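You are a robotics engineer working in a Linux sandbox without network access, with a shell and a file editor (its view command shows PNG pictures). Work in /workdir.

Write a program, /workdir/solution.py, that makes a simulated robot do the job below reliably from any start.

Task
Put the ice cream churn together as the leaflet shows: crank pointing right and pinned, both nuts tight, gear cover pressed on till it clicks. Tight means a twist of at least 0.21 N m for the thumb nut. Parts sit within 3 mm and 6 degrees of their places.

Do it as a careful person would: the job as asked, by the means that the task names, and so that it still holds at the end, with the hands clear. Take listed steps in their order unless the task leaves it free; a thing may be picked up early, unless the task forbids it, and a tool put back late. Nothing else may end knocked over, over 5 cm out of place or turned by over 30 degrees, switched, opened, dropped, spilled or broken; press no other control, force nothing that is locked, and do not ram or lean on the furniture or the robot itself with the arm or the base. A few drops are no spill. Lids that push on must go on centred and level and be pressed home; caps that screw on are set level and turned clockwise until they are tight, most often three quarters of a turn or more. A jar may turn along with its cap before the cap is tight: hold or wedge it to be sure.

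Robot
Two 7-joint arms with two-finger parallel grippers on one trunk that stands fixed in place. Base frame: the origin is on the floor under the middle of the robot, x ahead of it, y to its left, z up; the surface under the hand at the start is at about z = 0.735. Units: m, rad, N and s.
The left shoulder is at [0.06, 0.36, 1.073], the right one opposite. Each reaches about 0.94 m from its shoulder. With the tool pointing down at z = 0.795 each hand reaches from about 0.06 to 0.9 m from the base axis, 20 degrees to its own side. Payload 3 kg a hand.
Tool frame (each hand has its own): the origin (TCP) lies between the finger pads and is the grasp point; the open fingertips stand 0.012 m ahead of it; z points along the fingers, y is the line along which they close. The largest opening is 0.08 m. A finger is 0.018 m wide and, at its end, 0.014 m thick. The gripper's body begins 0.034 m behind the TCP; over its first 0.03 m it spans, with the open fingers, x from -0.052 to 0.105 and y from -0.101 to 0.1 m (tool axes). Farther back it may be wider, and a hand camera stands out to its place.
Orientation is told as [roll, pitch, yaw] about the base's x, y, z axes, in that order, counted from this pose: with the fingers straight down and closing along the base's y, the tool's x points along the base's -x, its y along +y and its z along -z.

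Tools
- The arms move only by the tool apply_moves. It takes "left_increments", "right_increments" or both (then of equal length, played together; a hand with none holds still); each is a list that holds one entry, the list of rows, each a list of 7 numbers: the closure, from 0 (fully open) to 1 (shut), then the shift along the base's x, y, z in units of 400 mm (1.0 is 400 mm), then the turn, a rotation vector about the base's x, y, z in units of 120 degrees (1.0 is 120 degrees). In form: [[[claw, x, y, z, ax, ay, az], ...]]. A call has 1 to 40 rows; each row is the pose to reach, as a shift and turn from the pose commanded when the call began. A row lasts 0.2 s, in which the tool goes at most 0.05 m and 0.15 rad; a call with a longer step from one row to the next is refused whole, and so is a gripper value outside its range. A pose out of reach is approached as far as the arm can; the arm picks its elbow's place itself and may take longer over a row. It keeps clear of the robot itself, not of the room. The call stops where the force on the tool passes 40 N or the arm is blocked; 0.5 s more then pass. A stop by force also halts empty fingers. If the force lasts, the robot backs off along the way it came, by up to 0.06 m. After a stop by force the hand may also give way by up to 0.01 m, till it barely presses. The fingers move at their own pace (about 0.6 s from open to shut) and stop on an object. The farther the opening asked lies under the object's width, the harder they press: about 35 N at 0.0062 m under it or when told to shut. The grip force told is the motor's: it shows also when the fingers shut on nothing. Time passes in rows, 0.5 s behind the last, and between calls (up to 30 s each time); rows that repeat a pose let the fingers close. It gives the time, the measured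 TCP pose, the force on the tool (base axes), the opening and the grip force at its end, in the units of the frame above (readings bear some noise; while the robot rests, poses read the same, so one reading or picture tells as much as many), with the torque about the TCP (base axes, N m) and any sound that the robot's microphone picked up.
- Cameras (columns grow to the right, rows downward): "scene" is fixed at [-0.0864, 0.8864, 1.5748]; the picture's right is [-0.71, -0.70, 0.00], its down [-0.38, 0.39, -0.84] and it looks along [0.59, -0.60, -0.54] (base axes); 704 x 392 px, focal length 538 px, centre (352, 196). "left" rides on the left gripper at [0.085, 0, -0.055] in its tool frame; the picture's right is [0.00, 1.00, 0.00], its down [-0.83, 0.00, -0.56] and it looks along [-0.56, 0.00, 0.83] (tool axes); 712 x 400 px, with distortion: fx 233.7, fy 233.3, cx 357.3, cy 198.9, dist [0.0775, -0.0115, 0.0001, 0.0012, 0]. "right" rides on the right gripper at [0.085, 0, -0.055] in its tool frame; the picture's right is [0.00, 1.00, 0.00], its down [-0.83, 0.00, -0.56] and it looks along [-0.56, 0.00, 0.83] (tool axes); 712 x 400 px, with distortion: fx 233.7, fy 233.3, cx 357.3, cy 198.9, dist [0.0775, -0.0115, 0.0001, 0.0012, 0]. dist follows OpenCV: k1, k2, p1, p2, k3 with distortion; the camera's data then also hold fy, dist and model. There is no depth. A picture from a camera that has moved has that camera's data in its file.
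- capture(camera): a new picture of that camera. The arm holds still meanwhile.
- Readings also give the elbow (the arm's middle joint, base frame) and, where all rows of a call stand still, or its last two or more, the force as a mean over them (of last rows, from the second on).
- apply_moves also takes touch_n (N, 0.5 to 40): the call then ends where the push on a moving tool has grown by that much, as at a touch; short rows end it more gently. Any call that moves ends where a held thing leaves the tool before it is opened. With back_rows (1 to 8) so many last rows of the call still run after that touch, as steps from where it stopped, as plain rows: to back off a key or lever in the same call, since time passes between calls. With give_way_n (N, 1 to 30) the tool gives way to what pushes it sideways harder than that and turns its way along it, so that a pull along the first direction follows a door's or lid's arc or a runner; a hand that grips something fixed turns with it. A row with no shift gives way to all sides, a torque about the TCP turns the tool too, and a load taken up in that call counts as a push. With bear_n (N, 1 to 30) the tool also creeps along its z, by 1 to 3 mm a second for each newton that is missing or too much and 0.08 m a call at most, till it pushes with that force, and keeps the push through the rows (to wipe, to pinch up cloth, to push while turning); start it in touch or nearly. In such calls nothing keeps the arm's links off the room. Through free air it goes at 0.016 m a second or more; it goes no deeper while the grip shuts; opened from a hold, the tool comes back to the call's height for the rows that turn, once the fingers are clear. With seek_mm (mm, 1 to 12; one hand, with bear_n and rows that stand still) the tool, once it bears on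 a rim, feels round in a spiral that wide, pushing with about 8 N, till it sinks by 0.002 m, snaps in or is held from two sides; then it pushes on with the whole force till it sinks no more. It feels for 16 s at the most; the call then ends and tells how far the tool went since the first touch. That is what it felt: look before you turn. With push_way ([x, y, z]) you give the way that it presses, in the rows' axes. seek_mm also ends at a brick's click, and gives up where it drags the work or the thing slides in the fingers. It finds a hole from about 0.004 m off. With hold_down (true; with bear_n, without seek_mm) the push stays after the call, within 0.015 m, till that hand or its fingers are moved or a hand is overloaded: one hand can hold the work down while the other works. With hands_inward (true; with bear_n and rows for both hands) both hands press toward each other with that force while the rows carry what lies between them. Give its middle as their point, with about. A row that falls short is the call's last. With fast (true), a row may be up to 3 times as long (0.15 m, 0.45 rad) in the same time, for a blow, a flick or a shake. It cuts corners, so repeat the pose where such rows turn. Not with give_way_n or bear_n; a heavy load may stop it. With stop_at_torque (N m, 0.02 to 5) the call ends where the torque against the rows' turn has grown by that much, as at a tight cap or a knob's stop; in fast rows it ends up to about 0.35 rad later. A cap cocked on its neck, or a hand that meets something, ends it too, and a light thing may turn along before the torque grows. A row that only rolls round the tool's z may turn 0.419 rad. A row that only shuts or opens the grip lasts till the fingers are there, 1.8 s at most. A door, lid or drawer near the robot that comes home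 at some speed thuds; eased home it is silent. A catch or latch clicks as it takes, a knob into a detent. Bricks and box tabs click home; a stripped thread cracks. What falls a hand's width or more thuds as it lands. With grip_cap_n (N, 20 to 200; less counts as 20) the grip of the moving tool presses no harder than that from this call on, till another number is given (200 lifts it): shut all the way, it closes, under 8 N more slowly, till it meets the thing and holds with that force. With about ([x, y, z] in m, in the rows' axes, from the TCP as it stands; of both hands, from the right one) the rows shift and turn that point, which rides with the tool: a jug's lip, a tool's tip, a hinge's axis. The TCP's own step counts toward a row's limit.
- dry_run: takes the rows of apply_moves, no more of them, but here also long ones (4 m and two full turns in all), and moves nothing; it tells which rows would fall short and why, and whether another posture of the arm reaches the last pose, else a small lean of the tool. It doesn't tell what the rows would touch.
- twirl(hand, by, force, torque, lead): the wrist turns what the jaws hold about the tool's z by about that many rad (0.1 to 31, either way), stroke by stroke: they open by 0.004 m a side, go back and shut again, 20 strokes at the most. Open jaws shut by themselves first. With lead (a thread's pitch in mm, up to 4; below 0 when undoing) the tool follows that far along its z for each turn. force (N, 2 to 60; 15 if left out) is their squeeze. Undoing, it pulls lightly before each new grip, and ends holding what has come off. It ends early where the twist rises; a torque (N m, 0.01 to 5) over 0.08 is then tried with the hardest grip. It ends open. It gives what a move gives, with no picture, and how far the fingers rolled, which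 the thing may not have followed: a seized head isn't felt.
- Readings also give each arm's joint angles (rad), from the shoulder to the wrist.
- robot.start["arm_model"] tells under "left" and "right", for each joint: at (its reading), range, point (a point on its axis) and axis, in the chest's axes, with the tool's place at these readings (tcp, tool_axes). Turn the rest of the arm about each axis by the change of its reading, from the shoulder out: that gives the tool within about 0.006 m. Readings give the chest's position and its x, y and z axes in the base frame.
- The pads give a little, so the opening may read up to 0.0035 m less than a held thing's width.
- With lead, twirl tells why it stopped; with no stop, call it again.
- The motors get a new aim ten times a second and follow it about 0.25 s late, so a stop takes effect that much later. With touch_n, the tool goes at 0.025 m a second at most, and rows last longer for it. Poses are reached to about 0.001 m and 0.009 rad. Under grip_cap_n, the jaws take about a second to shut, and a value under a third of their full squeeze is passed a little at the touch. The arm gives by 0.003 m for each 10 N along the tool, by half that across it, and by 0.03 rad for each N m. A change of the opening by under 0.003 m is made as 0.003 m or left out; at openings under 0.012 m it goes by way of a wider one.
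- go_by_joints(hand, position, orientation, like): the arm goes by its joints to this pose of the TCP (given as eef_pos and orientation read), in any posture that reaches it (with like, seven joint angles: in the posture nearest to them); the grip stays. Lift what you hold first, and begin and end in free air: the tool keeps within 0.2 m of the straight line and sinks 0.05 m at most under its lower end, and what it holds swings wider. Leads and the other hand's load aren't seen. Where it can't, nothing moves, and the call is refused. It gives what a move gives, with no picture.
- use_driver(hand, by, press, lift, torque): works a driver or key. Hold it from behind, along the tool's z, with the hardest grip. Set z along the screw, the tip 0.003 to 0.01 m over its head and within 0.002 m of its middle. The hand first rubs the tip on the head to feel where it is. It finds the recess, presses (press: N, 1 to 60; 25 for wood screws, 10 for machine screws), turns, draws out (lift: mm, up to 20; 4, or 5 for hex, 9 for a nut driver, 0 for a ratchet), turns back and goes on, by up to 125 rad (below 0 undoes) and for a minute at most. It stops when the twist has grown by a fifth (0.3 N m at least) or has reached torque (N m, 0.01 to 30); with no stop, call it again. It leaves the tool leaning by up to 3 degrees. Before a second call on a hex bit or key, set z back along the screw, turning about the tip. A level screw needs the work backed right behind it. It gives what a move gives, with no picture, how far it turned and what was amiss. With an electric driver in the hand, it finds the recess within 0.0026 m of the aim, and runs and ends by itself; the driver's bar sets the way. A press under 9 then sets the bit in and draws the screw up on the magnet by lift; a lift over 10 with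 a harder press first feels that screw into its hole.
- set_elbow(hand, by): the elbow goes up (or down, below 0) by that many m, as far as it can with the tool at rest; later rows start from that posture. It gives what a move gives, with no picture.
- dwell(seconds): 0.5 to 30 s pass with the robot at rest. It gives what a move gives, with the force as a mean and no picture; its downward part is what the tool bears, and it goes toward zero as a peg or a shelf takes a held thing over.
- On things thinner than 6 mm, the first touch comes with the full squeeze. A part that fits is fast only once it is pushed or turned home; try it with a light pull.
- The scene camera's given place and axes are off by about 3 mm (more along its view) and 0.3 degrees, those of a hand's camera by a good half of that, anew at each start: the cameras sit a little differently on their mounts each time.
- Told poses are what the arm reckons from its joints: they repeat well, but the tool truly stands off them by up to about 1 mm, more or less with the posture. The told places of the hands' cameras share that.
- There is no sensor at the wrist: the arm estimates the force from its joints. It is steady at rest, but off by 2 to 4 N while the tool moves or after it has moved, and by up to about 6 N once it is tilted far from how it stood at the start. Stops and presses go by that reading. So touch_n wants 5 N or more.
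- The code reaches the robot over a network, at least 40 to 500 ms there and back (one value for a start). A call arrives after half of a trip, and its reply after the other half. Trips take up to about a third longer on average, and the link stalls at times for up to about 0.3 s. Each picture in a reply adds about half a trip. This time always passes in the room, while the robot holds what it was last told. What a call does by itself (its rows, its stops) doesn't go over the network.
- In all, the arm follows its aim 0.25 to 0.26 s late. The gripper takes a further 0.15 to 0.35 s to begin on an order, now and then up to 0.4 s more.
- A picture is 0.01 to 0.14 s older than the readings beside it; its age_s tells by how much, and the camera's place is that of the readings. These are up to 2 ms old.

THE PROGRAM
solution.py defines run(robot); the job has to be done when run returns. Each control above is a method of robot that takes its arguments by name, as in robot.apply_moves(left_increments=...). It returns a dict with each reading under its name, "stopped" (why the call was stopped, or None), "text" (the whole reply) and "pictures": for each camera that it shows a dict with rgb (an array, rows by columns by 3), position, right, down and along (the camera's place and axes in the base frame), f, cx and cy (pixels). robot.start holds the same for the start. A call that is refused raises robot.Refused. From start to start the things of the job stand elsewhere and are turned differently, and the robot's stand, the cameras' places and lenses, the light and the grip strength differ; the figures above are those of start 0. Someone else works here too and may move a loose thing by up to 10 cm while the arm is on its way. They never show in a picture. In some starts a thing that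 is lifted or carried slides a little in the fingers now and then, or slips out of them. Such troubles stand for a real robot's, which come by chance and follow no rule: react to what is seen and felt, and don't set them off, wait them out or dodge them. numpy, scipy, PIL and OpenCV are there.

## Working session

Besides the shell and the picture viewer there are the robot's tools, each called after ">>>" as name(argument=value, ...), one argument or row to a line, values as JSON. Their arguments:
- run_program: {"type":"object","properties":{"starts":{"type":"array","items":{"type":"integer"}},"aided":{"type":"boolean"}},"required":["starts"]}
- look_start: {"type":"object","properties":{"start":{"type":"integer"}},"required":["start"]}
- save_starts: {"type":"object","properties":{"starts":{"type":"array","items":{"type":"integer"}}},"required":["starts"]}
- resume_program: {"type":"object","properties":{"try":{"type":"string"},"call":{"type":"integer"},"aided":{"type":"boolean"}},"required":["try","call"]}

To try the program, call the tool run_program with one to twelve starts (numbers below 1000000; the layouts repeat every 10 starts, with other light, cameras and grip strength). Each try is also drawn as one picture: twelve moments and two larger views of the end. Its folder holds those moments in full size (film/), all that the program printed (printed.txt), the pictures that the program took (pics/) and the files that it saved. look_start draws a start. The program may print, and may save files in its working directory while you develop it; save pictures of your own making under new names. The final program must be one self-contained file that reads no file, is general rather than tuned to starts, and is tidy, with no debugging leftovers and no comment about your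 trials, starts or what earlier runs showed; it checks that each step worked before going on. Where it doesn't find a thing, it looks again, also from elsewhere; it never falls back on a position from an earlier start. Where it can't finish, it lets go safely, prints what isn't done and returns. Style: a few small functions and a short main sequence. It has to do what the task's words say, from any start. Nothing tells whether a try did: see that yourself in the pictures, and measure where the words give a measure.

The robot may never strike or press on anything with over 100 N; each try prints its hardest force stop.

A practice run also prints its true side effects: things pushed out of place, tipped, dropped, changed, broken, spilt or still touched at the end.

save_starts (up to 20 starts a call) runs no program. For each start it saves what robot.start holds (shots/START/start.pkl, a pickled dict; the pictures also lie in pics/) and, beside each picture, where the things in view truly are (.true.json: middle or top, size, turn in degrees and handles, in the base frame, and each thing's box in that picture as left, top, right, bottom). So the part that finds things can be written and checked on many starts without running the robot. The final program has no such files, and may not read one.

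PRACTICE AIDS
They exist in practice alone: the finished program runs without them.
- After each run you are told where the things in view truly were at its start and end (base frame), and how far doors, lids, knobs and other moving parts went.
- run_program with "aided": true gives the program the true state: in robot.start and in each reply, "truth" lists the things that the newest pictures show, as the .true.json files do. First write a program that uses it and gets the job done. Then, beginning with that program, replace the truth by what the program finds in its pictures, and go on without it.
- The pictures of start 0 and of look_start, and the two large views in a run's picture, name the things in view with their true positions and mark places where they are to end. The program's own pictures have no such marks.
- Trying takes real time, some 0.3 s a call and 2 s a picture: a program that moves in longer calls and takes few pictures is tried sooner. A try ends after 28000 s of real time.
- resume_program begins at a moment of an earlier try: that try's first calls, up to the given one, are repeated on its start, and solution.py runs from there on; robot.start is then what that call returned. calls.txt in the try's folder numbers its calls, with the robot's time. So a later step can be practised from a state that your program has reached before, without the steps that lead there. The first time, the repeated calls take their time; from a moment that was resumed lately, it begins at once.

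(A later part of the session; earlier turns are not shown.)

```bash
cd /workdir && cat src/f_bench.py src/e_plan.py
```

```text
# ---------------------------------------------------------------- what stands where

class Bench:
    def __init__(self):
        self.parts, self.leaflet, self.holder = churn(), Part('leaflet', LEAFLET), Part('holder', HOLDER, 0)
        self.tub, self.dasher, self.pin = self.parts[0], self.parts[2], self.parts[-1]

    def bodies(self, *but):
        known = [p for p in [*self.parts, self.holder] if not (self.tub if p.mounted else p).lost]
        return [p.body for p in known if p not in but]

    def obstacles(self, *but):
        """What the hands keep clear of: the churn too while it is lost."""
        more = [self.leaflet] * (not self.leaflet.lost) + self.whole(self.tub) * self.tub.lost
        return self.bodies(*but) + [p.body for p in more if p.local is not None]

    def whole(self, part):
        """A part with all that is mounted on it."""
        return [part] + [p for p in self.parts if p.mounted and part is self.tub]

    def loose(self):
        return [p for p in self.parts if not p.base and not p.lost]

    def missing(self):
        return sorted((p for p in self.parts if p.lost), key=lambda p: -p.shape.size)

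    def movable(self):
        """What may be set aside; the pin stays in its holder, as it can't stand alone."""
        return [p for p in self.loose() if p is not self.tub and not (p is self.pin and p.pose[2, 2] > 0.9)]

    def prefer_upright(self, part):
        """Lets a like part that stands go first."""
        for twin in self.loose():
            if twin.shape is part.shape and twin.pose[2, 2] > part.pose[2, 2] + 0.1 and not part.perched:
                part.local, part.figure, twin.local, twin.figure = twin.local, twin.figure, part.local, part.figure

    def ranges(self, part, rest, near):
        """The lowest and the highest x, y and yaw of each stretch of the table in which a part is looked for."""
        turn = {TUB: 100, LEAFLET: 45}.get(part.shape, 360)
        table = (NEAR, RIGHT, -turn), (FAR, LEFT, turn)

        def around(point, reach):
            return np.clip([(*point[:2] - reach, -turn), (*point[:2] + reach, turn)], *table)

        if part is self.pin and rest == UPRIGHT and not self.holder.lost:
            return [around(self.holder.middle, 2)]
        if near is not None:
            return [around(near, 40)]
        return [table, around(part.middle, 150)] if part.tumbled else [table]

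    def find(self, part, views, near=None):
        """Searches the table, or the place round a point, for a part in the ways in which it may lie."""
        part.lost, found, last = True, [], part.local
        others, least = self.bodies(), 0.05 if part is self.tub else 0.25  # what is in the tub hides its colours
        masks = [view.open_pixels(others) for view in views]

        def weigh(figure, place):
            part.pose, wide = figure.at(place), 1.5 + figure.radius / 25
            motion, quality = fit([p.body for p in self.whole(part)], views, pose(*place[:2], TABLE),
                                  (wide, wide, 0, 0, 0, 4), others)
            place, part.local = figure.place(motion @ part.pose), last
            score = figure.score(place[None], views, masks)[0][0]
            if quality > 0.36 and score > least:
                found.append((quality + score, figure, place))

        for rest in {UPRIGHT, *part.rests * part.tumbled}:
            figure = Figure(part.shape, part.period, *rest)
            for low, high in self.ranges(part, rest, near):
                places = figure.search(views, masks, low, high)
                for place in places[figure.score(places, views, masks)[0] > least - 0.03]:
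                    weigh(figure, place)
        if found:
            _, figure, place = max(found, key=itemgetter(0))
            for turn in (-18, -9, 9, 18) * bool(figure.period):
                weigh(figure, place + (0, 0, turn))
            _, part.figure, place = max(found, key=itemgetter(0))
            part.pose, part.lost = part.figure.at(place), False
            if part is self.pin and self.holder.lost:
                self.holder.pose, self.holder.lost = part.pose, False

    def find_perched(self, part, views):
        """Searches round its seat for a part that has fallen onto the churn."""
        others, found = self.bodies(part), []
        for T in likely_poses(part.shape, part.target(np.linalg.norm(part.entry) / 2), views, others):
            for spread in (6, 3):
                motion, quality = fit([(part.shape, T)], views, pose(*moved(T, part.shape.middle)), [spread] * 6, others)
                T = motion @ T
            points = moved(T, part.shape.cloud[::9])
            sunk = np.min([shape.distance(moved(inv(U), points)) for shape, U in others], axis=0) < 0.5
            found.append((quality * (sunk.mean() < 0.35), T))
        quality, T = max(found, key=itemgetter(0))
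        if quality > 0.45:
            part.pose, part.lost = T, False

    def check(self, view):
        """Marks the loose parts as lost that the view shows to be gone from their places; tells whether any are."""
        loose = self.loose()
        for part in loose:
            things = self.whole(part)
            others = self.bodies(*things)
            score, shown = part.figure.score(part.figure.place(part.pose)[None], [view], [view.open_pixels(others)])
            if shown > 0.4 and score < 0.15 and unit(view.eye - part.middle)[2] > 0.3:
                if fit([p.body for p in things], [view], part.pose, (1, 1, 0, 0, 0, 0), others)[1] < 0.35:
                    part.lose()
        return any(part.lost for part in loose)

    def measure(self, part, views, spread):
        """Refines a part's pose, within a spread along and about the room's axes; tells how well its edges fit."""
        motion, quality = fit([part.body], views, pose(*part.middle), spread, self.bodies(part))
        part.pose = motion @ part.pose
        return quality

    def is_seated(self, part, views):
        """Whether the views show a part on its seat; it is lost if they don't."""
        dropped = part.lost
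        part.settle()
        if dropped and part.shape is DASHER:
            self.measure_turn(part, views, range(-45, 45, 3), 70)
        if self.measure(part, views, (0.7, 0.7, 0, 0, 0, 1.5 * bool(part.period))) < (0.45 if dropped else 0.3):
            part.lose()
        return part.mounted

    def measure_lean(self, part, views):
        """Lets a part lean on something where the views show that to fit clearly better."""
        flat, leaning = (fit([part.body], views, pose(*part.middle), spread, self.bodies(part))
                         for spread in ((1, 1, 0, 0, 0, 2), (2, 2, 3, 7, 7, 3)))
        leans = leaning[1] > flat[1] + 0.1 and leaning[0][2, 2] < np.cos(np.radians(4))
        part.pose = (leaning if leans else flat)[0] @ part.pose

    def sits_level(self, frame, view):
        """Whether the frame lies flat on the tub's ears, rather than tipped on their near edges."""
        frame.settle()
        motion, _ = fit([frame.body], [view], frame.pose @ pose(-26), (1, 1, 0, 0, 3, 1.5), self.bodies(frame))
        frame.pose = motion @ frame.pose
        return motion[2, 2] > np.cos(np.radians(2))

    def measure_turn(self, part, views, yaws, within):
        """Turns a part by that one of the angles at which its edges within a distance of its top fit best."""
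        top, others = part.pose @ pose(z=part.shape.high[2]), self.bodies(part)
        part.pose = max((part.pose @ pose(yaw=a) for a in yaws),
                        key=lambda T: fit([(part.shape, T)], views, top, (0.3, 0.3, 0, 0, 0, 1), others, within)[1])

    def measure_churn(self, view, part):
        """Refines where the tub and all that is on it stand, from the edges near a part's seat."""
        built, centre = self.whole(self.tub), pose(*part.target()[:3, 3])
        motion, quality = fit([p.body for p in built], [view], centre, (2, 2, 0.6, 0, 0, 1), self.bodies(*built),
                              max(60, 15 + part.shape.size))
        if quality < 0.3:
            self.tub.lose()
            raise Setback('the churn is not where it was')
        self.tub.pose = self.tub.figure.at(self.tub.figure.place(motion @ self.tub.pose))

    def measure_held(self, part, view):
        """Follows a held part that has slid or swung a little between the fingers; tells how well its edges fit."""
        swing = min(1, part.shape.size / 120) ** 2 * np.array([1, 3.5, 2.5])  # small parts hardly swing
        still, slid = (fit([part.body], [view], part.base.pose, spread, self.bodies(part))
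                       for spread in ((0.4, 0.2, 0.4, 0, 0.3, 0.3), (1.2, 0.4, 3, *swing)))
        motion, quality = slid if slid[1] > still[1] + 0.08 else still
        part.pose = motion @ part.pose
        return quality


# ---------------------------------------------------------------- planning

PICK_GAP, PUT_GAP = 16, 6  # by how much the jaws stand wider than the part
NO_GRIP = 20               # the cost of a drag after which a part still can't be taken up
DEPTHS = [(0, 3, 0), (0, 8, 0.2), (5, 8, 3), (-5, 8, 3)]  # the TCP's x and z from the pinch, and what that costs


@cache
def hand_points(width, gap, finger_room, hand_room):
    """Points round the hand and all that its fingers sweep, with that much room beside the fingers and round the rest."""
    tips = fingers(min(80, width + gap)).skin(2.5, finger_room)[0]
    tips = tips[(np.abs(tips[:, 1]) > min(80, width + gap) / 2 + 4) & (tips[:, 2] > -12.1)]
    closed = fingers(width + 3).skin(2.5)[0]
    body, normals = HAND.skin(7, hand_room)
    return np.asfortranarray(np.vstack([tips, closed[closed[:, 2] < 10], body[normals[:, 2] < 0.5]]), np.float32)


@cache
def grips_on(part):
    """The hand's poses on a part that keep clear of it, at any lean and depth; their widths; their costs."""
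    found = []
    for (pinch, width, cost), lean, flip, (x, z, more) in product(part.pinches, range(-180, 180, 6), (0, 180), DEPTHS):
        G = pinch @ pose(pitch=lean) @ pose(x, 0, z, flip)
        hits, grazes = (part.shape.meets(moved(G, hand_points(width, PICK_GAP, room, 3))) for room in (0, 2))
        if not hits:
            found.append((G, width, cost + more + 4 * grazes))
    return [np.array(column) for column in zip(*found)]


class Relief:
    """The heights of things over the table, on a grid of 2 mm."""

    def __init__(self, bodies):
        self.top = np.full(700 * 900, TABLE + 0.5, np.float32)
        for shape, T in bodies:
            np.maximum.at(self.top, *self.cells(T, shape.cloud))
        self.points = cKDTree(np.vstack([moved(T, shape.cloud[::7]) for shape, T in bodies]))

    @staticmethod
    def cells(T, points):
        x, y, z = T[:3, :3].astype(np.float32) @ points.T + T[:3, 3:].astype(np.float32)
        return (x / 2).astype(np.int32) * 900 + (y / 2 + 450).astype(np.int32), z

    def clearance(self, T, points):
        """How far the points could sink."""
        cells, heights = self.cells(T, points)
        return (heights - self.top.take(cells, mode='clip')).min()

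    def tallest(self, T, points):
        """The greatest height over or under the points."""
        return self.top.take(self.cells(T, points)[0], mode='clip').max() - TABLE

    def strain(self, arm, H):
        """What it costs an arm to stand at these poses; infinite also where its wrist would hit."""
        costs = arm.strain(H)
        room = self.points.query(arm.wrist_balls(H[costs < np.inf]), distance_upper_bound=90)[0].min(axis=1)
        costs[costs < np.inf] += np.where(room < 70, np.inf, (90 - room).clip(0) / 15)
        return costs

    def risk(self, H, width, gap):
        """What it costs to lower a hand to this pose: nothing with room to spare, infinite if it would hit."""
        poses = [H, above(H, 40)] if abs(H[2, 1]) > 0.1 else [H]
        for cost, rooms in ((np.inf, (0, 4)), (2, (2, 8)), (0.7, (4, 14))):
            if any(self.clearance(T, hand_points(width, gap, *rooms)) < 0 for T in poses):
                return cost
        return 0


@dataclass
class Plan:
    arm: Arm
    grip: np.ndarray  # the hand's pose on the part
    width: float      # between the fingers
    end: np.ndarray   # the part's pose where it goes
    final: bool       # whether that is its seat


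class Planner:
    """Chooses the arm and the grip for a part's next move."""

    def __init__(self, arms, part, obstacles):
        self.arms, self.part, self.relief = arms, part, Relief(obstacles)
        self.grips, self.widths, self.costs = grips_on(part)
        self.picks = self.takes(part.pose)
        for H in part.balked[1:]:
            turns = inv(H) @ part.pose @ part.turns()[:, None, None] @ self.grips
            self.picks += 3 * (np.trace(turns, axis1=-2, axis2=-1) > 3.7)

    def takes(self, T):
        """The costs of taking the part up from a pose, by turn, arm and grip; infinite if it would catch under the churn."""
        caught = self.relief.tallest(T, self.part.shape.cloud) > 112 and not self.part.perched
        return self.stances(T @ self.part.turns(), PICK_GAP) + (np.inf if caught else 0)

    def stances(self, places, gap):
        """The costs of holding the part at these poses, by place, arm and grip."""
        hands = places[:, None] @ self.grips
        costs = np.stack([self.relief.strain(arm, hands) for arm in self.arms], 1) + self.costs / 2
        for place, grip in np.argwhere(np.isfinite(costs).any(axis=1)):
            costs[place, :, grip] += self.relief.risk(hands[place, grip], self.widths[grip], gap)
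        return costs

    def best(self, ends, puts, finals, limit=np.inf):
        """The cheapest move to one of the ends, of which so many are the seat; None if none costs less than the limit."""
        total = self.picks.min(axis=0) + puts.min(axis=0)
        arm, grip = np.unravel_index(total.argmin(), total.shape)
        if total[arm, grip] < limit:
            turn, end = self.part.turns()[self.picks[:, arm, grip].argmin()], puts[:, arm, grip].argmin()
            return Plan(self.arms[arm], turn @ self.grips[grip], self.widths[grip], ends[end] @ inv(turn), end < finals)

    @cached_property
    def seats(self):
        """The part's poses on its seat, and the costs of putting it there, which wants a good grip and an upright hand."""
        home, out = (self.part.target(off) @ self.part.turns() for off in (0, np.linalg.norm(self.part.entry)))
        awkward = 2 * self.costs + (lean_of(home[0] @ self.grips) - 20).clip(0)
        return home, np.maximum(self.stances(home, PUT_GAP), self.stances(out, PUT_GAP)) + awkward

    def layovers(self, spots):
        """Poses in which the part can be let go at the spots, the costs of that, and of taking it up as it then lies."""
        places = [(T @ pose(yaw=yaw), cost) for T, cost in spots for yaw in range(0, 360, 30)]
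        places, costs = (np.array(column) for column in zip(*places))
        ends, puts, picks, halo = [], [], {}, self.part.shape.skin(5, 8)[0]
        for (pitch, roll), tilt in [(rest, 0) for rest in self.part.rests] + [self.part.sway] * bool(self.part.sway):
            ends.append(places @ self.part.shape.resting(pitch + tilt, roll))
            stances = self.stances(ends[-1], PICK_GAP)
            stances[[self.relief.tallest(T, halo) > 1 for T in ends[-1]]] = np.inf
            puts.append((stances + costs[:, None, None] + bool(pitch) + 2 * bool(tilt), picks.setdefault((pitch, roll), stances)))
        return np.concatenate(ends), *np.concatenate(puts, axis=1)

    def aside(self, spots):
        return self.best(*self.layovers(spots)[:2], 0) if spots else None

    def direct(self):
        return self.best(*self.seats, len(self.seats[0]), 10)

    def roundabout(self, spots):
        """The first of up to four moves that take the part to its seat by way of the table."""
        if not spots or self.picks.min() == np.inf:
            return None
        (seats, mounts), (ends, puts, picks) = self.seats, self.layovers(spots)
        onward = mounts.min(axis=0)
        for _ in range(3):
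            via = puts + 4 + (picks + onward).min(axis=(1, 2), keepdims=True)
            onward = np.minimum(onward, via.min(axis=0))
        return self.best(np.concatenate([seats, ends]), np.concatenate([mounts, via]), len(seats))


def outline(bodies):
    return np.vstack([moved(T, shape.cloud[::5])[:, :2] for shape, T in bodies])


def gaps(bodies, spots):
    """How far each of the spots is from the nearest of the bodies, seen from above."""
    return cKDTree(outline(bodies)).query(spots)[0]


def crowding(obstacles, part, spots):
    """The room that a part has at each of the spots, and what it costs to have it there."""
    rooms = gaps(obstacles, spots) - (part.shape.high - part.shape.low).max() / 2
    return rooms, (90 - rooms).clip(0) / 25 + (np.abs(spots[:, 0] - 735) - 60).clip(0) / 75


def free_spots(obstacles, part):
    """A few places on the table with room round them, each with its cost."""
    spots, found = np.array(list(product(range(625, 851, 25), range(-450, 626, 25)))), []
    rooms, costs = crowding(obstacles, part, spots)
    costs += np.linalg.norm(spots - part.middle[:2], axis=1) / 150
    for i in np.argsort(costs):
        if rooms[i] > 15 and len(found) < 14 and all(np.linalg.norm(spots[i] - T[:2, 3]) > 60 for T, _ in found):
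            found.append((pose(*spots[i], TABLE), costs[i]))
    return found


def open_ways(obstacles, part):
    """The shifts along the table that take a part past its neighbours, each with the cost of where it ends."""
    points = moved(part.pose, part.shape.cloud[::9])
    near = cKDTree(np.vstack([moved(T, shape.cloud) for shape, T in obstacles]))
    for heading, length in product(range(0, 360, 15), (35, 70, 110)):
        shift = length * pose(yaw=heading)[:3, 0]
        touching = [np.isfinite(near.query(points + share * shift, distance_upper_bound=4)[0]).sum() for share in (0, 0.3, 0.6, 1)]
        if max(touching) == touching[0] and (points + shift)[:, 0].min() > NEAR + 25:
            yield shift, crowding(obstacles, part, (part.middle + shift)[None, :2])[1][0]


def presses(arms, part):
    """Ways to press on a low part near its middle with shut fingers: the cost, the arm and the hand's pose."""
    own, hand, shut = Relief([part.body]), HAND.skin(7, 4)[0], fingers(0).cloud
    tips, middle = shut[shut[:, 2] < -4], moved(part.pose, part.shape.cloud).mean(axis=0)
    axes = part.pose[:3, [0, 1] if abs(part.pose[2, 2]) > 0.9 else [2]].T  # so that it won't roll away
    for axis, share, yaw, lean in product(axes, np.arange(-3, 4) / 10, range(0, 360, 30), range(-48, 49, 12)):
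        H = pose(*(middle + share * part.shape.size * axis)[:2], 0, yaw, lean) @ pose(-6 * np.sign(lean), 0, 12)
        H[2, 3] -= own.clearance(H, tips)
        if 3 < moved(H, tips)[:, 2].min() - TABLE < 80 and min(own.clearance(H, shut), own.clearance(H, hand)) > -1:
            cost = 10 * abs(share) + abs(lean) / 24 + RANDOM.uniform()
            yield from ((cost + arm.strain(H) / 4, arm, H) for arm in arms if arm.strain(H) < np.inf)


def drags(arms, obstacles, part):
    """Ways to slide a part along the table under a fingertip: the cost, the arm, the hand's start and the shift."""
    planner, hand = Planner(arms, part, obstacles), hand_points(0, 0, 2, 8)
    relief, rolling = planner.relief, np.cross(part.pose[:3, 2], UP) * (not part.period)

    def free(arm, *path):
        return relief.strain(arm, np.array(path)).max() < np.inf and all(relief.clearance(H, hand) > 0 for H in path)

    starts = sorted((start for start in presses(arms, part) if free(*start[1:])), key=itemgetter(0))
    for shift, cost in open_ways(obstacles, part):
        lag = rolling * (rolling @ shift) / 2  # what rolls goes half as far as the finger
        cost += np.linalg.norm(lag) / 5 + min(NO_GRIP, planner.takes(pose(*shift - lag) @ part.pose).min())
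        for more, arm, H in starts[:50]:
            if free(arm, *(pose(*share * shift) @ H for share in (0.3, 0.7, 1))):
                yield cost + more + RANDOM.uniform(), arm, H, shift
                break


def tugs(arms, obstacles, tub, goal):
    """Ways to slide the tub to a goal by its rim or an ear: the cost, the arm, the grip and its width."""
    relief, shift = Relief(obstacles), goal[:2, 3] - tub.pose[:2, 3]
    turn = np.radians(yaw_of(goal) - yaw_of(tub.pose))
    holds = [(pose(yaw=a) @ pose(82, 0, 108), 14) for a in range(0, 360, 5)] + [(pose(0, y, 133), 58) for y in (97, -97)]
    for arm, (hold, width), flip in product(arms, holds, (90, -90)):
        grip = hold @ pose(yaw=flip)
        lever = (tub.pose @ grip)[:2, 3] - tub.pose[:2, 3]
        twist = abs(lever[0] * shift[1] - lever[1] * shift[0] - 60 ** 2 * turn) - 0.2 * lever @ shift  # the grip takes little
        cost = arm.strain(tub.pose @ grip) + arm.strain(goal @ grip) + relief.risk(tub.pose @ grip, width, PICK_GAP)
        if cost < np.inf:
            yield twist / 200 + cost, arm, grip, width
```

```bash
cd /workdir && cat src/c_parts.py src/d_arm.py
```

```text
# ---------------------------------------------------------------- parts
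# A part's axes are those of the finished churn: x away from the robot, y to the left.

TUB = Shape(
    Tube('wood', 78.2, 85.7, (0, 117)), Tube('wood', 0, 78.3, (0, 14)), Tube('mirror', 41.6, 44.3, (0, 26)),
    *[Box('mirror', (45.4, 79), (-1.5, 1.5), (0, 83), pose(yaw=a)) for a in (61, 119, -61, -119)],
    *[Box('red', (-25.7, 25.7), (81.3, 109), (120, 128), pose(yaw=a)) for a in (0, 180)],
    *[Tube('mirror', 0, 4, (127.9, 148.3), pose(y=y)) for y in (-97, 97)])
CAN = Shape(
    Tube('mirror', 37, 37.7, (0, 98)), Tube('steel', 35.6, 37.1, (0.9, 98)), Tube('steel', 0, 35.7, (0.9, 3)),
    Tube('table', 0, 37.1, (0, 1)))  # when it lies, its bottom mirrors the table
DASHER = Shape(
    Tube('mirror', 0, 4.8, (0, 111)), Box('mirror', (-3.5, 3.5), (-3.5, 3.5), (110.9, 126)),
    *[Box('cream', (-33.5, 33.5), (-2.2, 2.2), z, pose(yaw=a)) for a in (0, 90) for z in ((0, 8), (36, 43), (68, 75))],
    *[Box('cream', (26, 33.5), (-2.2, 2.2), (0, 75), pose(yaw=a)) for a in (0, 90, 180, 270)])
LID = Shape(Tube('white', 5.9, 41.5, (0, 10.7)), Tube('white', 5.9, 12.9, (10.6, 22)))
PACK = Shape(Tube('blue', 47.6, 74, (0, 90.5), pose(-61), arc=55), Tube('white', 0, 11.3, (90.4, 109.5)))
FRAME = Shape(
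    Box('red', (-16, 16), (-84.1, 84.1), (0, 8)), Box('red', (-69, 46.5), (-10.6, 10.6), (0, 19)),
    *[Box('red', (-26, 26), (84, 110.8), (0, 8), pose(yaw=a)) for a in (0, 180)],
    Tube('red', 0, 22.8, (0, 20.5)), Tube(None, 0, 18.8, (8, 20.6)),
    Box('steel', (-106, -68.9), (-6, 6), (7, 19)), Tube(None, 0, 2.7, (6.9, 19.1), pose(-96.3)),
    *[Tube(None, 0, r, (-0.1, 8.1), pose(y=y)) for y, r in ((97, 4.5), (-97, 4.5), (0, 5.8))])
NUT = Shape(Tube('brass', 4.5, 13, (5, 18)), Tube('brass', 4.5, 8, (0, 5.1)))
GEAR = Shape(
    Tube('brass', 0, 15, (0, 7.7)), Tube('brass', 0, 9, (7.6, 26)), Box(None, (-3.9, 3.9), (-3.9, 3.9), (-0.1, 26.1)),
    *[Box('brass', (-17.5, 17.5), (-1, 1), (0, 7.7), pose(yaw=22.5 * i + 3)) for i in range(8)])
COVER = Shape(
    Tube('black', 0, 18.4, (0, 4.1)), Tube('black', 0, 22.6, (4, 23)), Tube('black', 0, (22.6, 21.2), (23, 24.5)),
    Tube(None, 0, 15.2, (-0.1, 19)))
CRANK = Shape(
    Tube('red', 0, 12.4, (-16, 0), pose(pitch=90)), Box(None, (-16.1, 0.1), (-6.5, 6.5), (-6.5, 6.5)),
    Box('red', (-12.5, -4.5), (-70, -10), (-6.5, 6.5)),
    *[Tube('brown', 0, r, x, pose(y=-70, pitch=90))
      for r, x in ((12, (-60, -25)), ((12, 8.6), (-25, -14.5)), (8.6, (-14.5, -2)))])
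PIN = Shape(Tube('mirror', 0, (0.8, 2), (0, 4.5)), Tube('mirror', 0, 2, (4.4, 20.4)), Tube('brass', 0, 7, (20.3, 35.8)))
HOLDER = Shape(Tube('brown', 0, 17, (0, 4)), Tube('brown', 0, 10.8, (3.9, 19.6)))
LEAFLET = Shape(Box('paper', (0, 2), (-210, 210), (0, 297), pose(pitch=27)))
HAND = Shape(
    Box('hand', (-22, 22), (-102, 102), (34, 110)), Box('hand', (-32, 32), (-102, 102), (55, 110)),
    Box('hand', (-112, -72), (-16, 16), (44, 86)), Box('hand', (-85, -20), (-10, 10), (65, 100)),
    Box('hand', (30, 54), (-18, 18), (44, 83)), Tube('hand', 0, 48, (110, 200)), Box('hand', (-40, 40), (-90, 90), (110, 170)))


@cache
def fingers(opening):
    return Shape(*[Box('hand', (-wide, wide), (opening / 2, opening / 2 + thick), z, pose(yaw=a)) for a in (0, 180)
                   for wide, thick, z in ((9.5, 14, (-12, 0)), (11, 17, (0, 12)), (11, 23, (12, 24)), (11, 29, (24, 40)))])


class PadOutlines:
    """The edges of the open pads that stand out best in the hand's camera."""
    low, high = np.zeros(3), np.ones(3)
    corners = np.array([[-6.05, 43.26, -11.94], [-7.21, 50.39, -11.09], [-9.46, 49.04, 4.66], [8.91, 48.39, 5.28],
                        [10.13, 43.12, 4.5]])

    def edges(self, eye):
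        e = np.vstack([line(0.9 * a + 0.1 * b, 0.1 * a + 0.9 * b, 0.7)
                       for c in (self.corners, self.corners * [1, -1, 1]) for a, b in zip(c, c[1:])])
        return e[:, :3], e[:, 3:]

    def hides(self, points, eye):
        return np.zeros(len(points), bool)


UPRIGHT, SIDE, OVER = (0, 0), (90, 0), (180, 0)  # ways to lie on the table, as pitch and roll


@dataclass(eq=False)
class Part:
    name: str
    shape: Shape
    period: int = 360         # the turn after which it is the same again; 0 for round parts
    parent: 'Part' = None     # what it goes onto
    seat: np.ndarray = None   # where it comes to rest there
    entry: tuple = ()         # the shift from that place to where it stands free
    catch: float = 0          # once it is this near to its seat, nothing can hold it up
    pinches: tuple = ()       # where it can be held: a pose with y from pad to pad, the width there, and a cost
    rests: tuple = (UPRIGHT,)  # the ways in which it can lie
    sway: tuple = ()          # one of these ways, and a tilt from which it drops into it
    sag: float = 0            # the roll at which it hangs on its seat
    base: object = None       # the part or the arm that carries it
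    local: np.ndarray = None  # its pose there, or in the room
    figure: Figure = None     # how it lies on the table
    lost: bool = True
    tumbled: bool = False     # whether it may lie in another way than it did
    balked: tuple = ()        # the hand's poses in which it failed to take it
    slides: int = 0           # how often it was slid along the table to make room

    @property
    def pose(self):
        return self.base.pose @ self.local if self.base else self.local

    @pose.setter
    def pose(self, T):
        self.local = inv(self.base.pose) @ T if self.base else T

    @property
    def body(self):
        return self.shape, self.pose

    @property
    def middle(self):
        return moved(self.pose, self.shape.middle)

    @property
    def mounted(self):
        return isinstance(self.base, Part)

    @property
    def perched(self):
        return moved(self.pose, self.shape.cloud)[:, 2].min() > TABLE + 10

    @property
    def droop(self):
        """How far below the TCP it would hang if it swung between the pads that hold it."""
        return np.linalg.norm(moved(self.local, self.shape.cloud)[:, ::2], axis=1).max()

    def target(self, off=0.0):
        """Its seat in the room, or a pose so far out along the way to it."""
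        return self.parent.pose @ self.seat @ pose(*off * unit(np.array(self.entry)))

    def short(self):
        """How far it still is from its seat along that way."""
        return (inv(self.target()) @ self.pose)[:3, 3] @ unit(np.array(self.entry))

    def hand_to(self, base):
        T, self.base = self.pose, base
        self.pose = T

    def lose(self):
        self.hand_to(None)
        self.lost = self.tumbled = True

    def settle(self):
        """Takes the part to rest on its seat, but for the play that it has there."""
        off = pose() if self.lost else inv(self.target()) @ self.pose
        self.base, self.lost = self.parent, False
        self.local = self.seat @ pose(*off[:2, 3], 0, wrap(yaw_of(off), self.period) if self.period else 0, 0, self.sag)

    def turns(self):
        return np.array([pose(yaw=a) for a in range(0, 360, self.period or 15)])


def across(z, width, yaws=(0,), cost=0.0, x=0.0, y=0.0):
    return [(pose(x, y, z, yaw), width, cost) for yaw in yaws]


def churn():
    """The parts in the order of the leaflet."""
    any_way, all_round = (UPRIGHT, SIDE, OVER), range(0, 180, 15)
    tub = Part('tub', TUB, 180)
    can = Part('can', CAN, 0, tub, pose(z=14), (0, 0, 104), 8,
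               across(85, 76) + across(50, 76, cost=2) + across(13, 76, cost=6), (UPRIGHT, SIDE))
    dasher = Part('dasher', DASHER, 90, can, pose(z=4), (0, 0, 96), 20,
                  across(117, 9) + across(99, 10, all_round[1:6], 2) + across(30, 50, [45], 8, 15, 15),
                  (UPRIGHT, (-45, 90), (0, 90)))
    lid = Part('lid', LID, 0, can, pose(z=91), (0, 0, 41), 4.5, across(16, 26))
    packs = [Part('pack', PACK, 360, tub, pose(yaw=a) @ pose(61, 0, 14), (0, 0, 104), 9, across(101, 22.5, all_round),
                  (UPRIGHT, SIDE, (-90, 0))) for a in (0, 180)]
    frame = Part('frame', FRAME, 360, tub, pose(z=128), (0, 0, 21), 0.9,
                 across(11, 21, x=-37) + across(11, 21, cost=2, x=-58) + across(13, 12, cost=8, x=-82)
                 + across(11, 32, [90], 8, y=42) + across(11, 32, [90], 8, y=-42))
    nuts = [Part('nut', NUT, 0, frame, pose(0, y, 15.5), (0, 0, 6), 3, across(12, 27) + across(8, 27, cost=2),
                 (*any_way, (45, 0)), (SIDE, 18)) for y in (97, -97)]
    gear = Part('gear', GEAR, 90, frame, pose(z=8), (0, 0, 13), 5,
                across(18.5, 17.5, all_round[:6]) + across(4, 35, cost=4), (UPRIGHT, (115, 0), OVER), (UPRIGHT, 43))
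    cover = Part('cover', COVER, 0, frame, pose(z=16.5), (0, 0, 18), 7, across(15, 45) + across(10, 45, cost=2),
                 any_way, (SIDE, 12))
    crank = Part('crank', CRANK, 360, frame, pose(-70, 0, 13), (-39, 0, 0), 4,
                 across(0, 9, [90], 0, -8.5, -27) + across(0, 24, [0], 2, -50, -70), any_way, sag=4)
    pin = Part('pin', PIN, 0, frame, pose(-96.3, 0, -0.5), (0, 0, 21), 10, across(28.5, 14), (SIDE, OVER), (SIDE, 24))
    return [tub, can, dasher, lid, *packs, frame, *nuts, gear, cover, crank, pin]


# ---------------------------------------------------------------- arms

CAMERA = pose(-85, 0, 55, 90, 0, 145.77)  # where it is meant to sit on the hand
GIVE = np.array([0.2, 0.2, 0.65])         # how far the tool stays behind the arm's aim, for each N on it


def above(H, height):
    """The pose from which the hand comes down to this one with no sideways sweep of its fingers."""
    return pose(*height * unit(UP - H[2, 1] * H[:3, 1])) @ H


class Setback(Exception):
    """A step went wrong and may be tried again."""


class Arm:
    """One arm. A hand's pose has its origin at the TCP, z up the fingers and the camera toward -x."""

    def __init__(self, robot, side):
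        self.robot, self.side, self.sign = robot, side, 1 if side == 'left' else -1
        self.shoulder, self.home = np.array([60, 360 * self.sign, 1073]), pose(470, 400 * self.sign, 1060)
        self.opening, self.bias, self.heard = 80, np.zeros(3), False
        self.read(robot.start)
        self.calibrate(robot.start['pictures'][side])

    def read(self, reply):
        position, angles, width, self.joints, self.force = (np.array(reply[f'{self.side}_{name}']) for name in (
            'eef_pos', 'orientation', 'gripper_width', 'joint angles', 'ft_force'))
        self.pose = pose(*1000 * position + self.bias, *np.degrees(angles[::-1]))
        self.reply, self.width, self.wrist = reply, 1000 * width, np.degrees(self.joints[6])
        self.heard |= 'heard' in reply

    def locate(self, picture):
        """Takes the hand's pose from that of its camera; in free air the arm's aim is there too."""
        H = View(picture).pose @ inv(CAMERA)
        self.bias += H[:3, 3] - self.pose[:3, 3]
        self.pose = self.aim = H

    def calibrate(self, picture):
        """Finds how the camera truly sits from the outlines of the open finger pads, and how it shows the table."""
        self.locate(picture)
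        view, H = View(picture), self.pose
        guesses = [H @ pose(d, 0, -d) @ inv(H) for d in (0, 3, -3)]
        fits = [(g, *fit([(PadOutlines(), g @ H)], [view], H, (1.5, 1.5, 1.5, 0, 0, 0))) for g in guesses]
        guess, motion, _ = max(fits, key=lambda f: f[2])
        self.fix = inv(view.pose) @ inv(motion @ guess) @ view.pose
        table = np.array(list(product(range(540, 900, 6), range(-400, 500, 6), [TABLE])))
        pixels = view.image[view.pixels(table[view.inside(view.project(table))])]
        seen = tints(pixels)
        usual = np.median(seen, axis=0)
        bare = (np.abs(seen - usual)[:, :2].max(axis=1) < 0.13) & (pixels.max(axis=1) < 245)  # no things, no glare
        self.green = np.r_[np.median(seen[bare, :2], axis=0), usual[2] - 0.05]

    def look(self):
        picture = self.robot.capture(camera=self.side)['pictures'][self.side]
        self.locate(picture)
        return View(picture, self.fix, self.green, [(fingers(round(self.width) - 2), self.pose @ pose(z=-1))])

    # -------- reach

    def bearing(self, H):
        away = H[..., :2, 3] - self.shoulder[:2]
        return np.degrees(np.arctan2(away[..., 1], away[..., 0]))

    def slack(self, H):
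        """How much farther the arm could stretch at these poses."""
        x, y, z = np.einsum('...ji,...j->i...', H[..., :3, :3], self.shoulder - H[..., :3, 3])
        return 719 - np.hypot(z - 207, np.hypot(x, y) - 88)

    def strain(self, H):
        """What it costs to stand at these poses: little in the middle of the arm's ranges, infinite beyond them."""
        turn, slack = wrap(yaw_of(H) - self.bearing(H) + 45 * self.sign), self.slack(H)
        lean, roll = lean_of(H), np.degrees(np.arcsin(np.abs(H[..., 2, 1]).clip(0, 1)))
        across = -self.sign * (H[..., 1, 3] + 207 * H[..., 1, 2])  # how far the wrist is on the other arm's side
        beyond = (slack < 7) | (np.abs(turn) > 150 - lean / 2) | (lean > 51) | (roll > 35) | (across > 170)
        cost = np.abs(turn - 45 * self.sign) / 120 + (30 - slack).clip(0) / 12 + (lean + roll) / 32 + across.clip(0) / 100
        return np.where(beyond, np.inf, cost)

    def wrist_balls(self, H):
        """For each of the poses, the middles of balls of 70 mm radius that hold the wrist and the forearm's end."""
        up = H[:, :3, 2]
        forearm = unit(H[:, :3, 3] + 207 * up - self.shoulder)
        side = unit(np.cross(up, forearm))
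        middle = H[:, :3, 3] + 207 * up - 88 * np.cross(side, up)
        return np.stack([middle + a * side - b * forearm for a, b in product((-85, 0, 85), (0, 90))], 1)

    def drawn_in(self, H):
        while self.slack(H) < 2:
            H = pose(*unit(self.shoulder - H[:3, 3])) @ H
        return H

    # -------- moving

    def numbers(self, H, wrist):
        """x, y, z, yaw, pitch and roll; the yaw is counted so that the last joint is within half a turn of `wrist`."""
        roll, pitch, yaw = Rotation.from_matrix(H[:3, :3]).as_euler('xyz', degrees=True)
        middle = self.bearing(H) + wrist * self.sign
        return np.array([*H[:3, 3], middle + wrap(yaw - middle), pitch, roll])

    def path(self, goal, step=35):
        start = self.numbers(self.aim, self.wrist)
        end = self.numbers(goal, self.wrist if apart(self.aim, goal)[1] < 10 else -45)
        count = int(max(np.linalg.norm(end[:3] - start[:3]) / step, np.linalg.norm(end[3:] - start[3:]) / 7)) + 1
        return [pose(*n) for n in np.linspace(start, end, count + 1)[1:]]

    def row(self, H):
        turn = Rotation.from_matrix(H[:3, :3] @ self.aim[:3, :3].T).as_rotvec(degrees=True)
        return np.r_[1 - self.opening / 80, (H[:3, 3] - self.aim[:3, 3]) / 400, turn / 120].tolist()

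    def play(self, path, **options):
        """Runs one call along the poses; tells why it ended early, if it did."""
        try:
            self.read(self.robot.apply_moves(**{self.side + '_increments': [[self.row(H) for H in path]]}, **options))
        except self.robot.Refused as refusal:
            raise Setback(refusal) from None
        stop = self.reply['stopped'] or next((key for key in self.reply if 'out of reach' in key), None)
        self.aim = self.pose if stop else path[-1]
        return stop

    def move(self, goal, step=35, **options):
        """Goes straight to the pose, or as nearly as the arm reaches, by `step` mm a row."""
        path = [self.drawn_in(H) for H in self.path(goal, step)]
        turn = sum(apart(A, B)[1] for A, B in zip(path, path[1:]))
        for piece in np.array_split(path, int(max(len(path) / 39, turn / 140)) + 1):
            stop = self.play(piece, **options)
            if stop:
                return stop

    def go(self, goal, step, **options):
        stop = self.move(goal, step, **options)
        if stop:
            raise Setback(stop)

    def rise(self, height, step):
        self.go(pose(z=height) @ self.aim, step)

    def lower(self, goal):
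        """Comes down the last bit by feel; it may touch just short of the pose."""
        if self.move(goal, 4, touch_n=8) and apart(self.pose, goal)[0] > 3.5:
            raise Setback('the hand has met something')

    def bear(self, way, force, **options):
        """Pushes that way with a force, and keeps it up."""
        if not self.play([self.aim] * 10, bear_n=force, push_way=way.tolist(), **options):
            self.aim = pose(*way * np.clip(-self.force @ way, 0, force) * GIVE) @ self.pose

    def untwist(self):
        """Takes the arm's usual posture, at its home."""
        with suppress(self.robot.Refused):
            self.read(self.robot.go_by_joints(hand=self.side, position=(self.home[:3, 3] / 1000).tolist(),
                                              orientation=[0, 0, 0], like=[0, -0.4, 0, 2.4, 0, 1.1, 0]))
        self.aim = self.pose

    def twirl(self, **options):
        self.read(self.robot.twirl(hand=self.side, **options))
        self.aim, self.opening = self.pose, min(80, self.width)
        return self.reply['stopped'] or ''

    def set_jaws(self, opening):
        self.opening = min(80, opening)
        self.play([self.aim])
```

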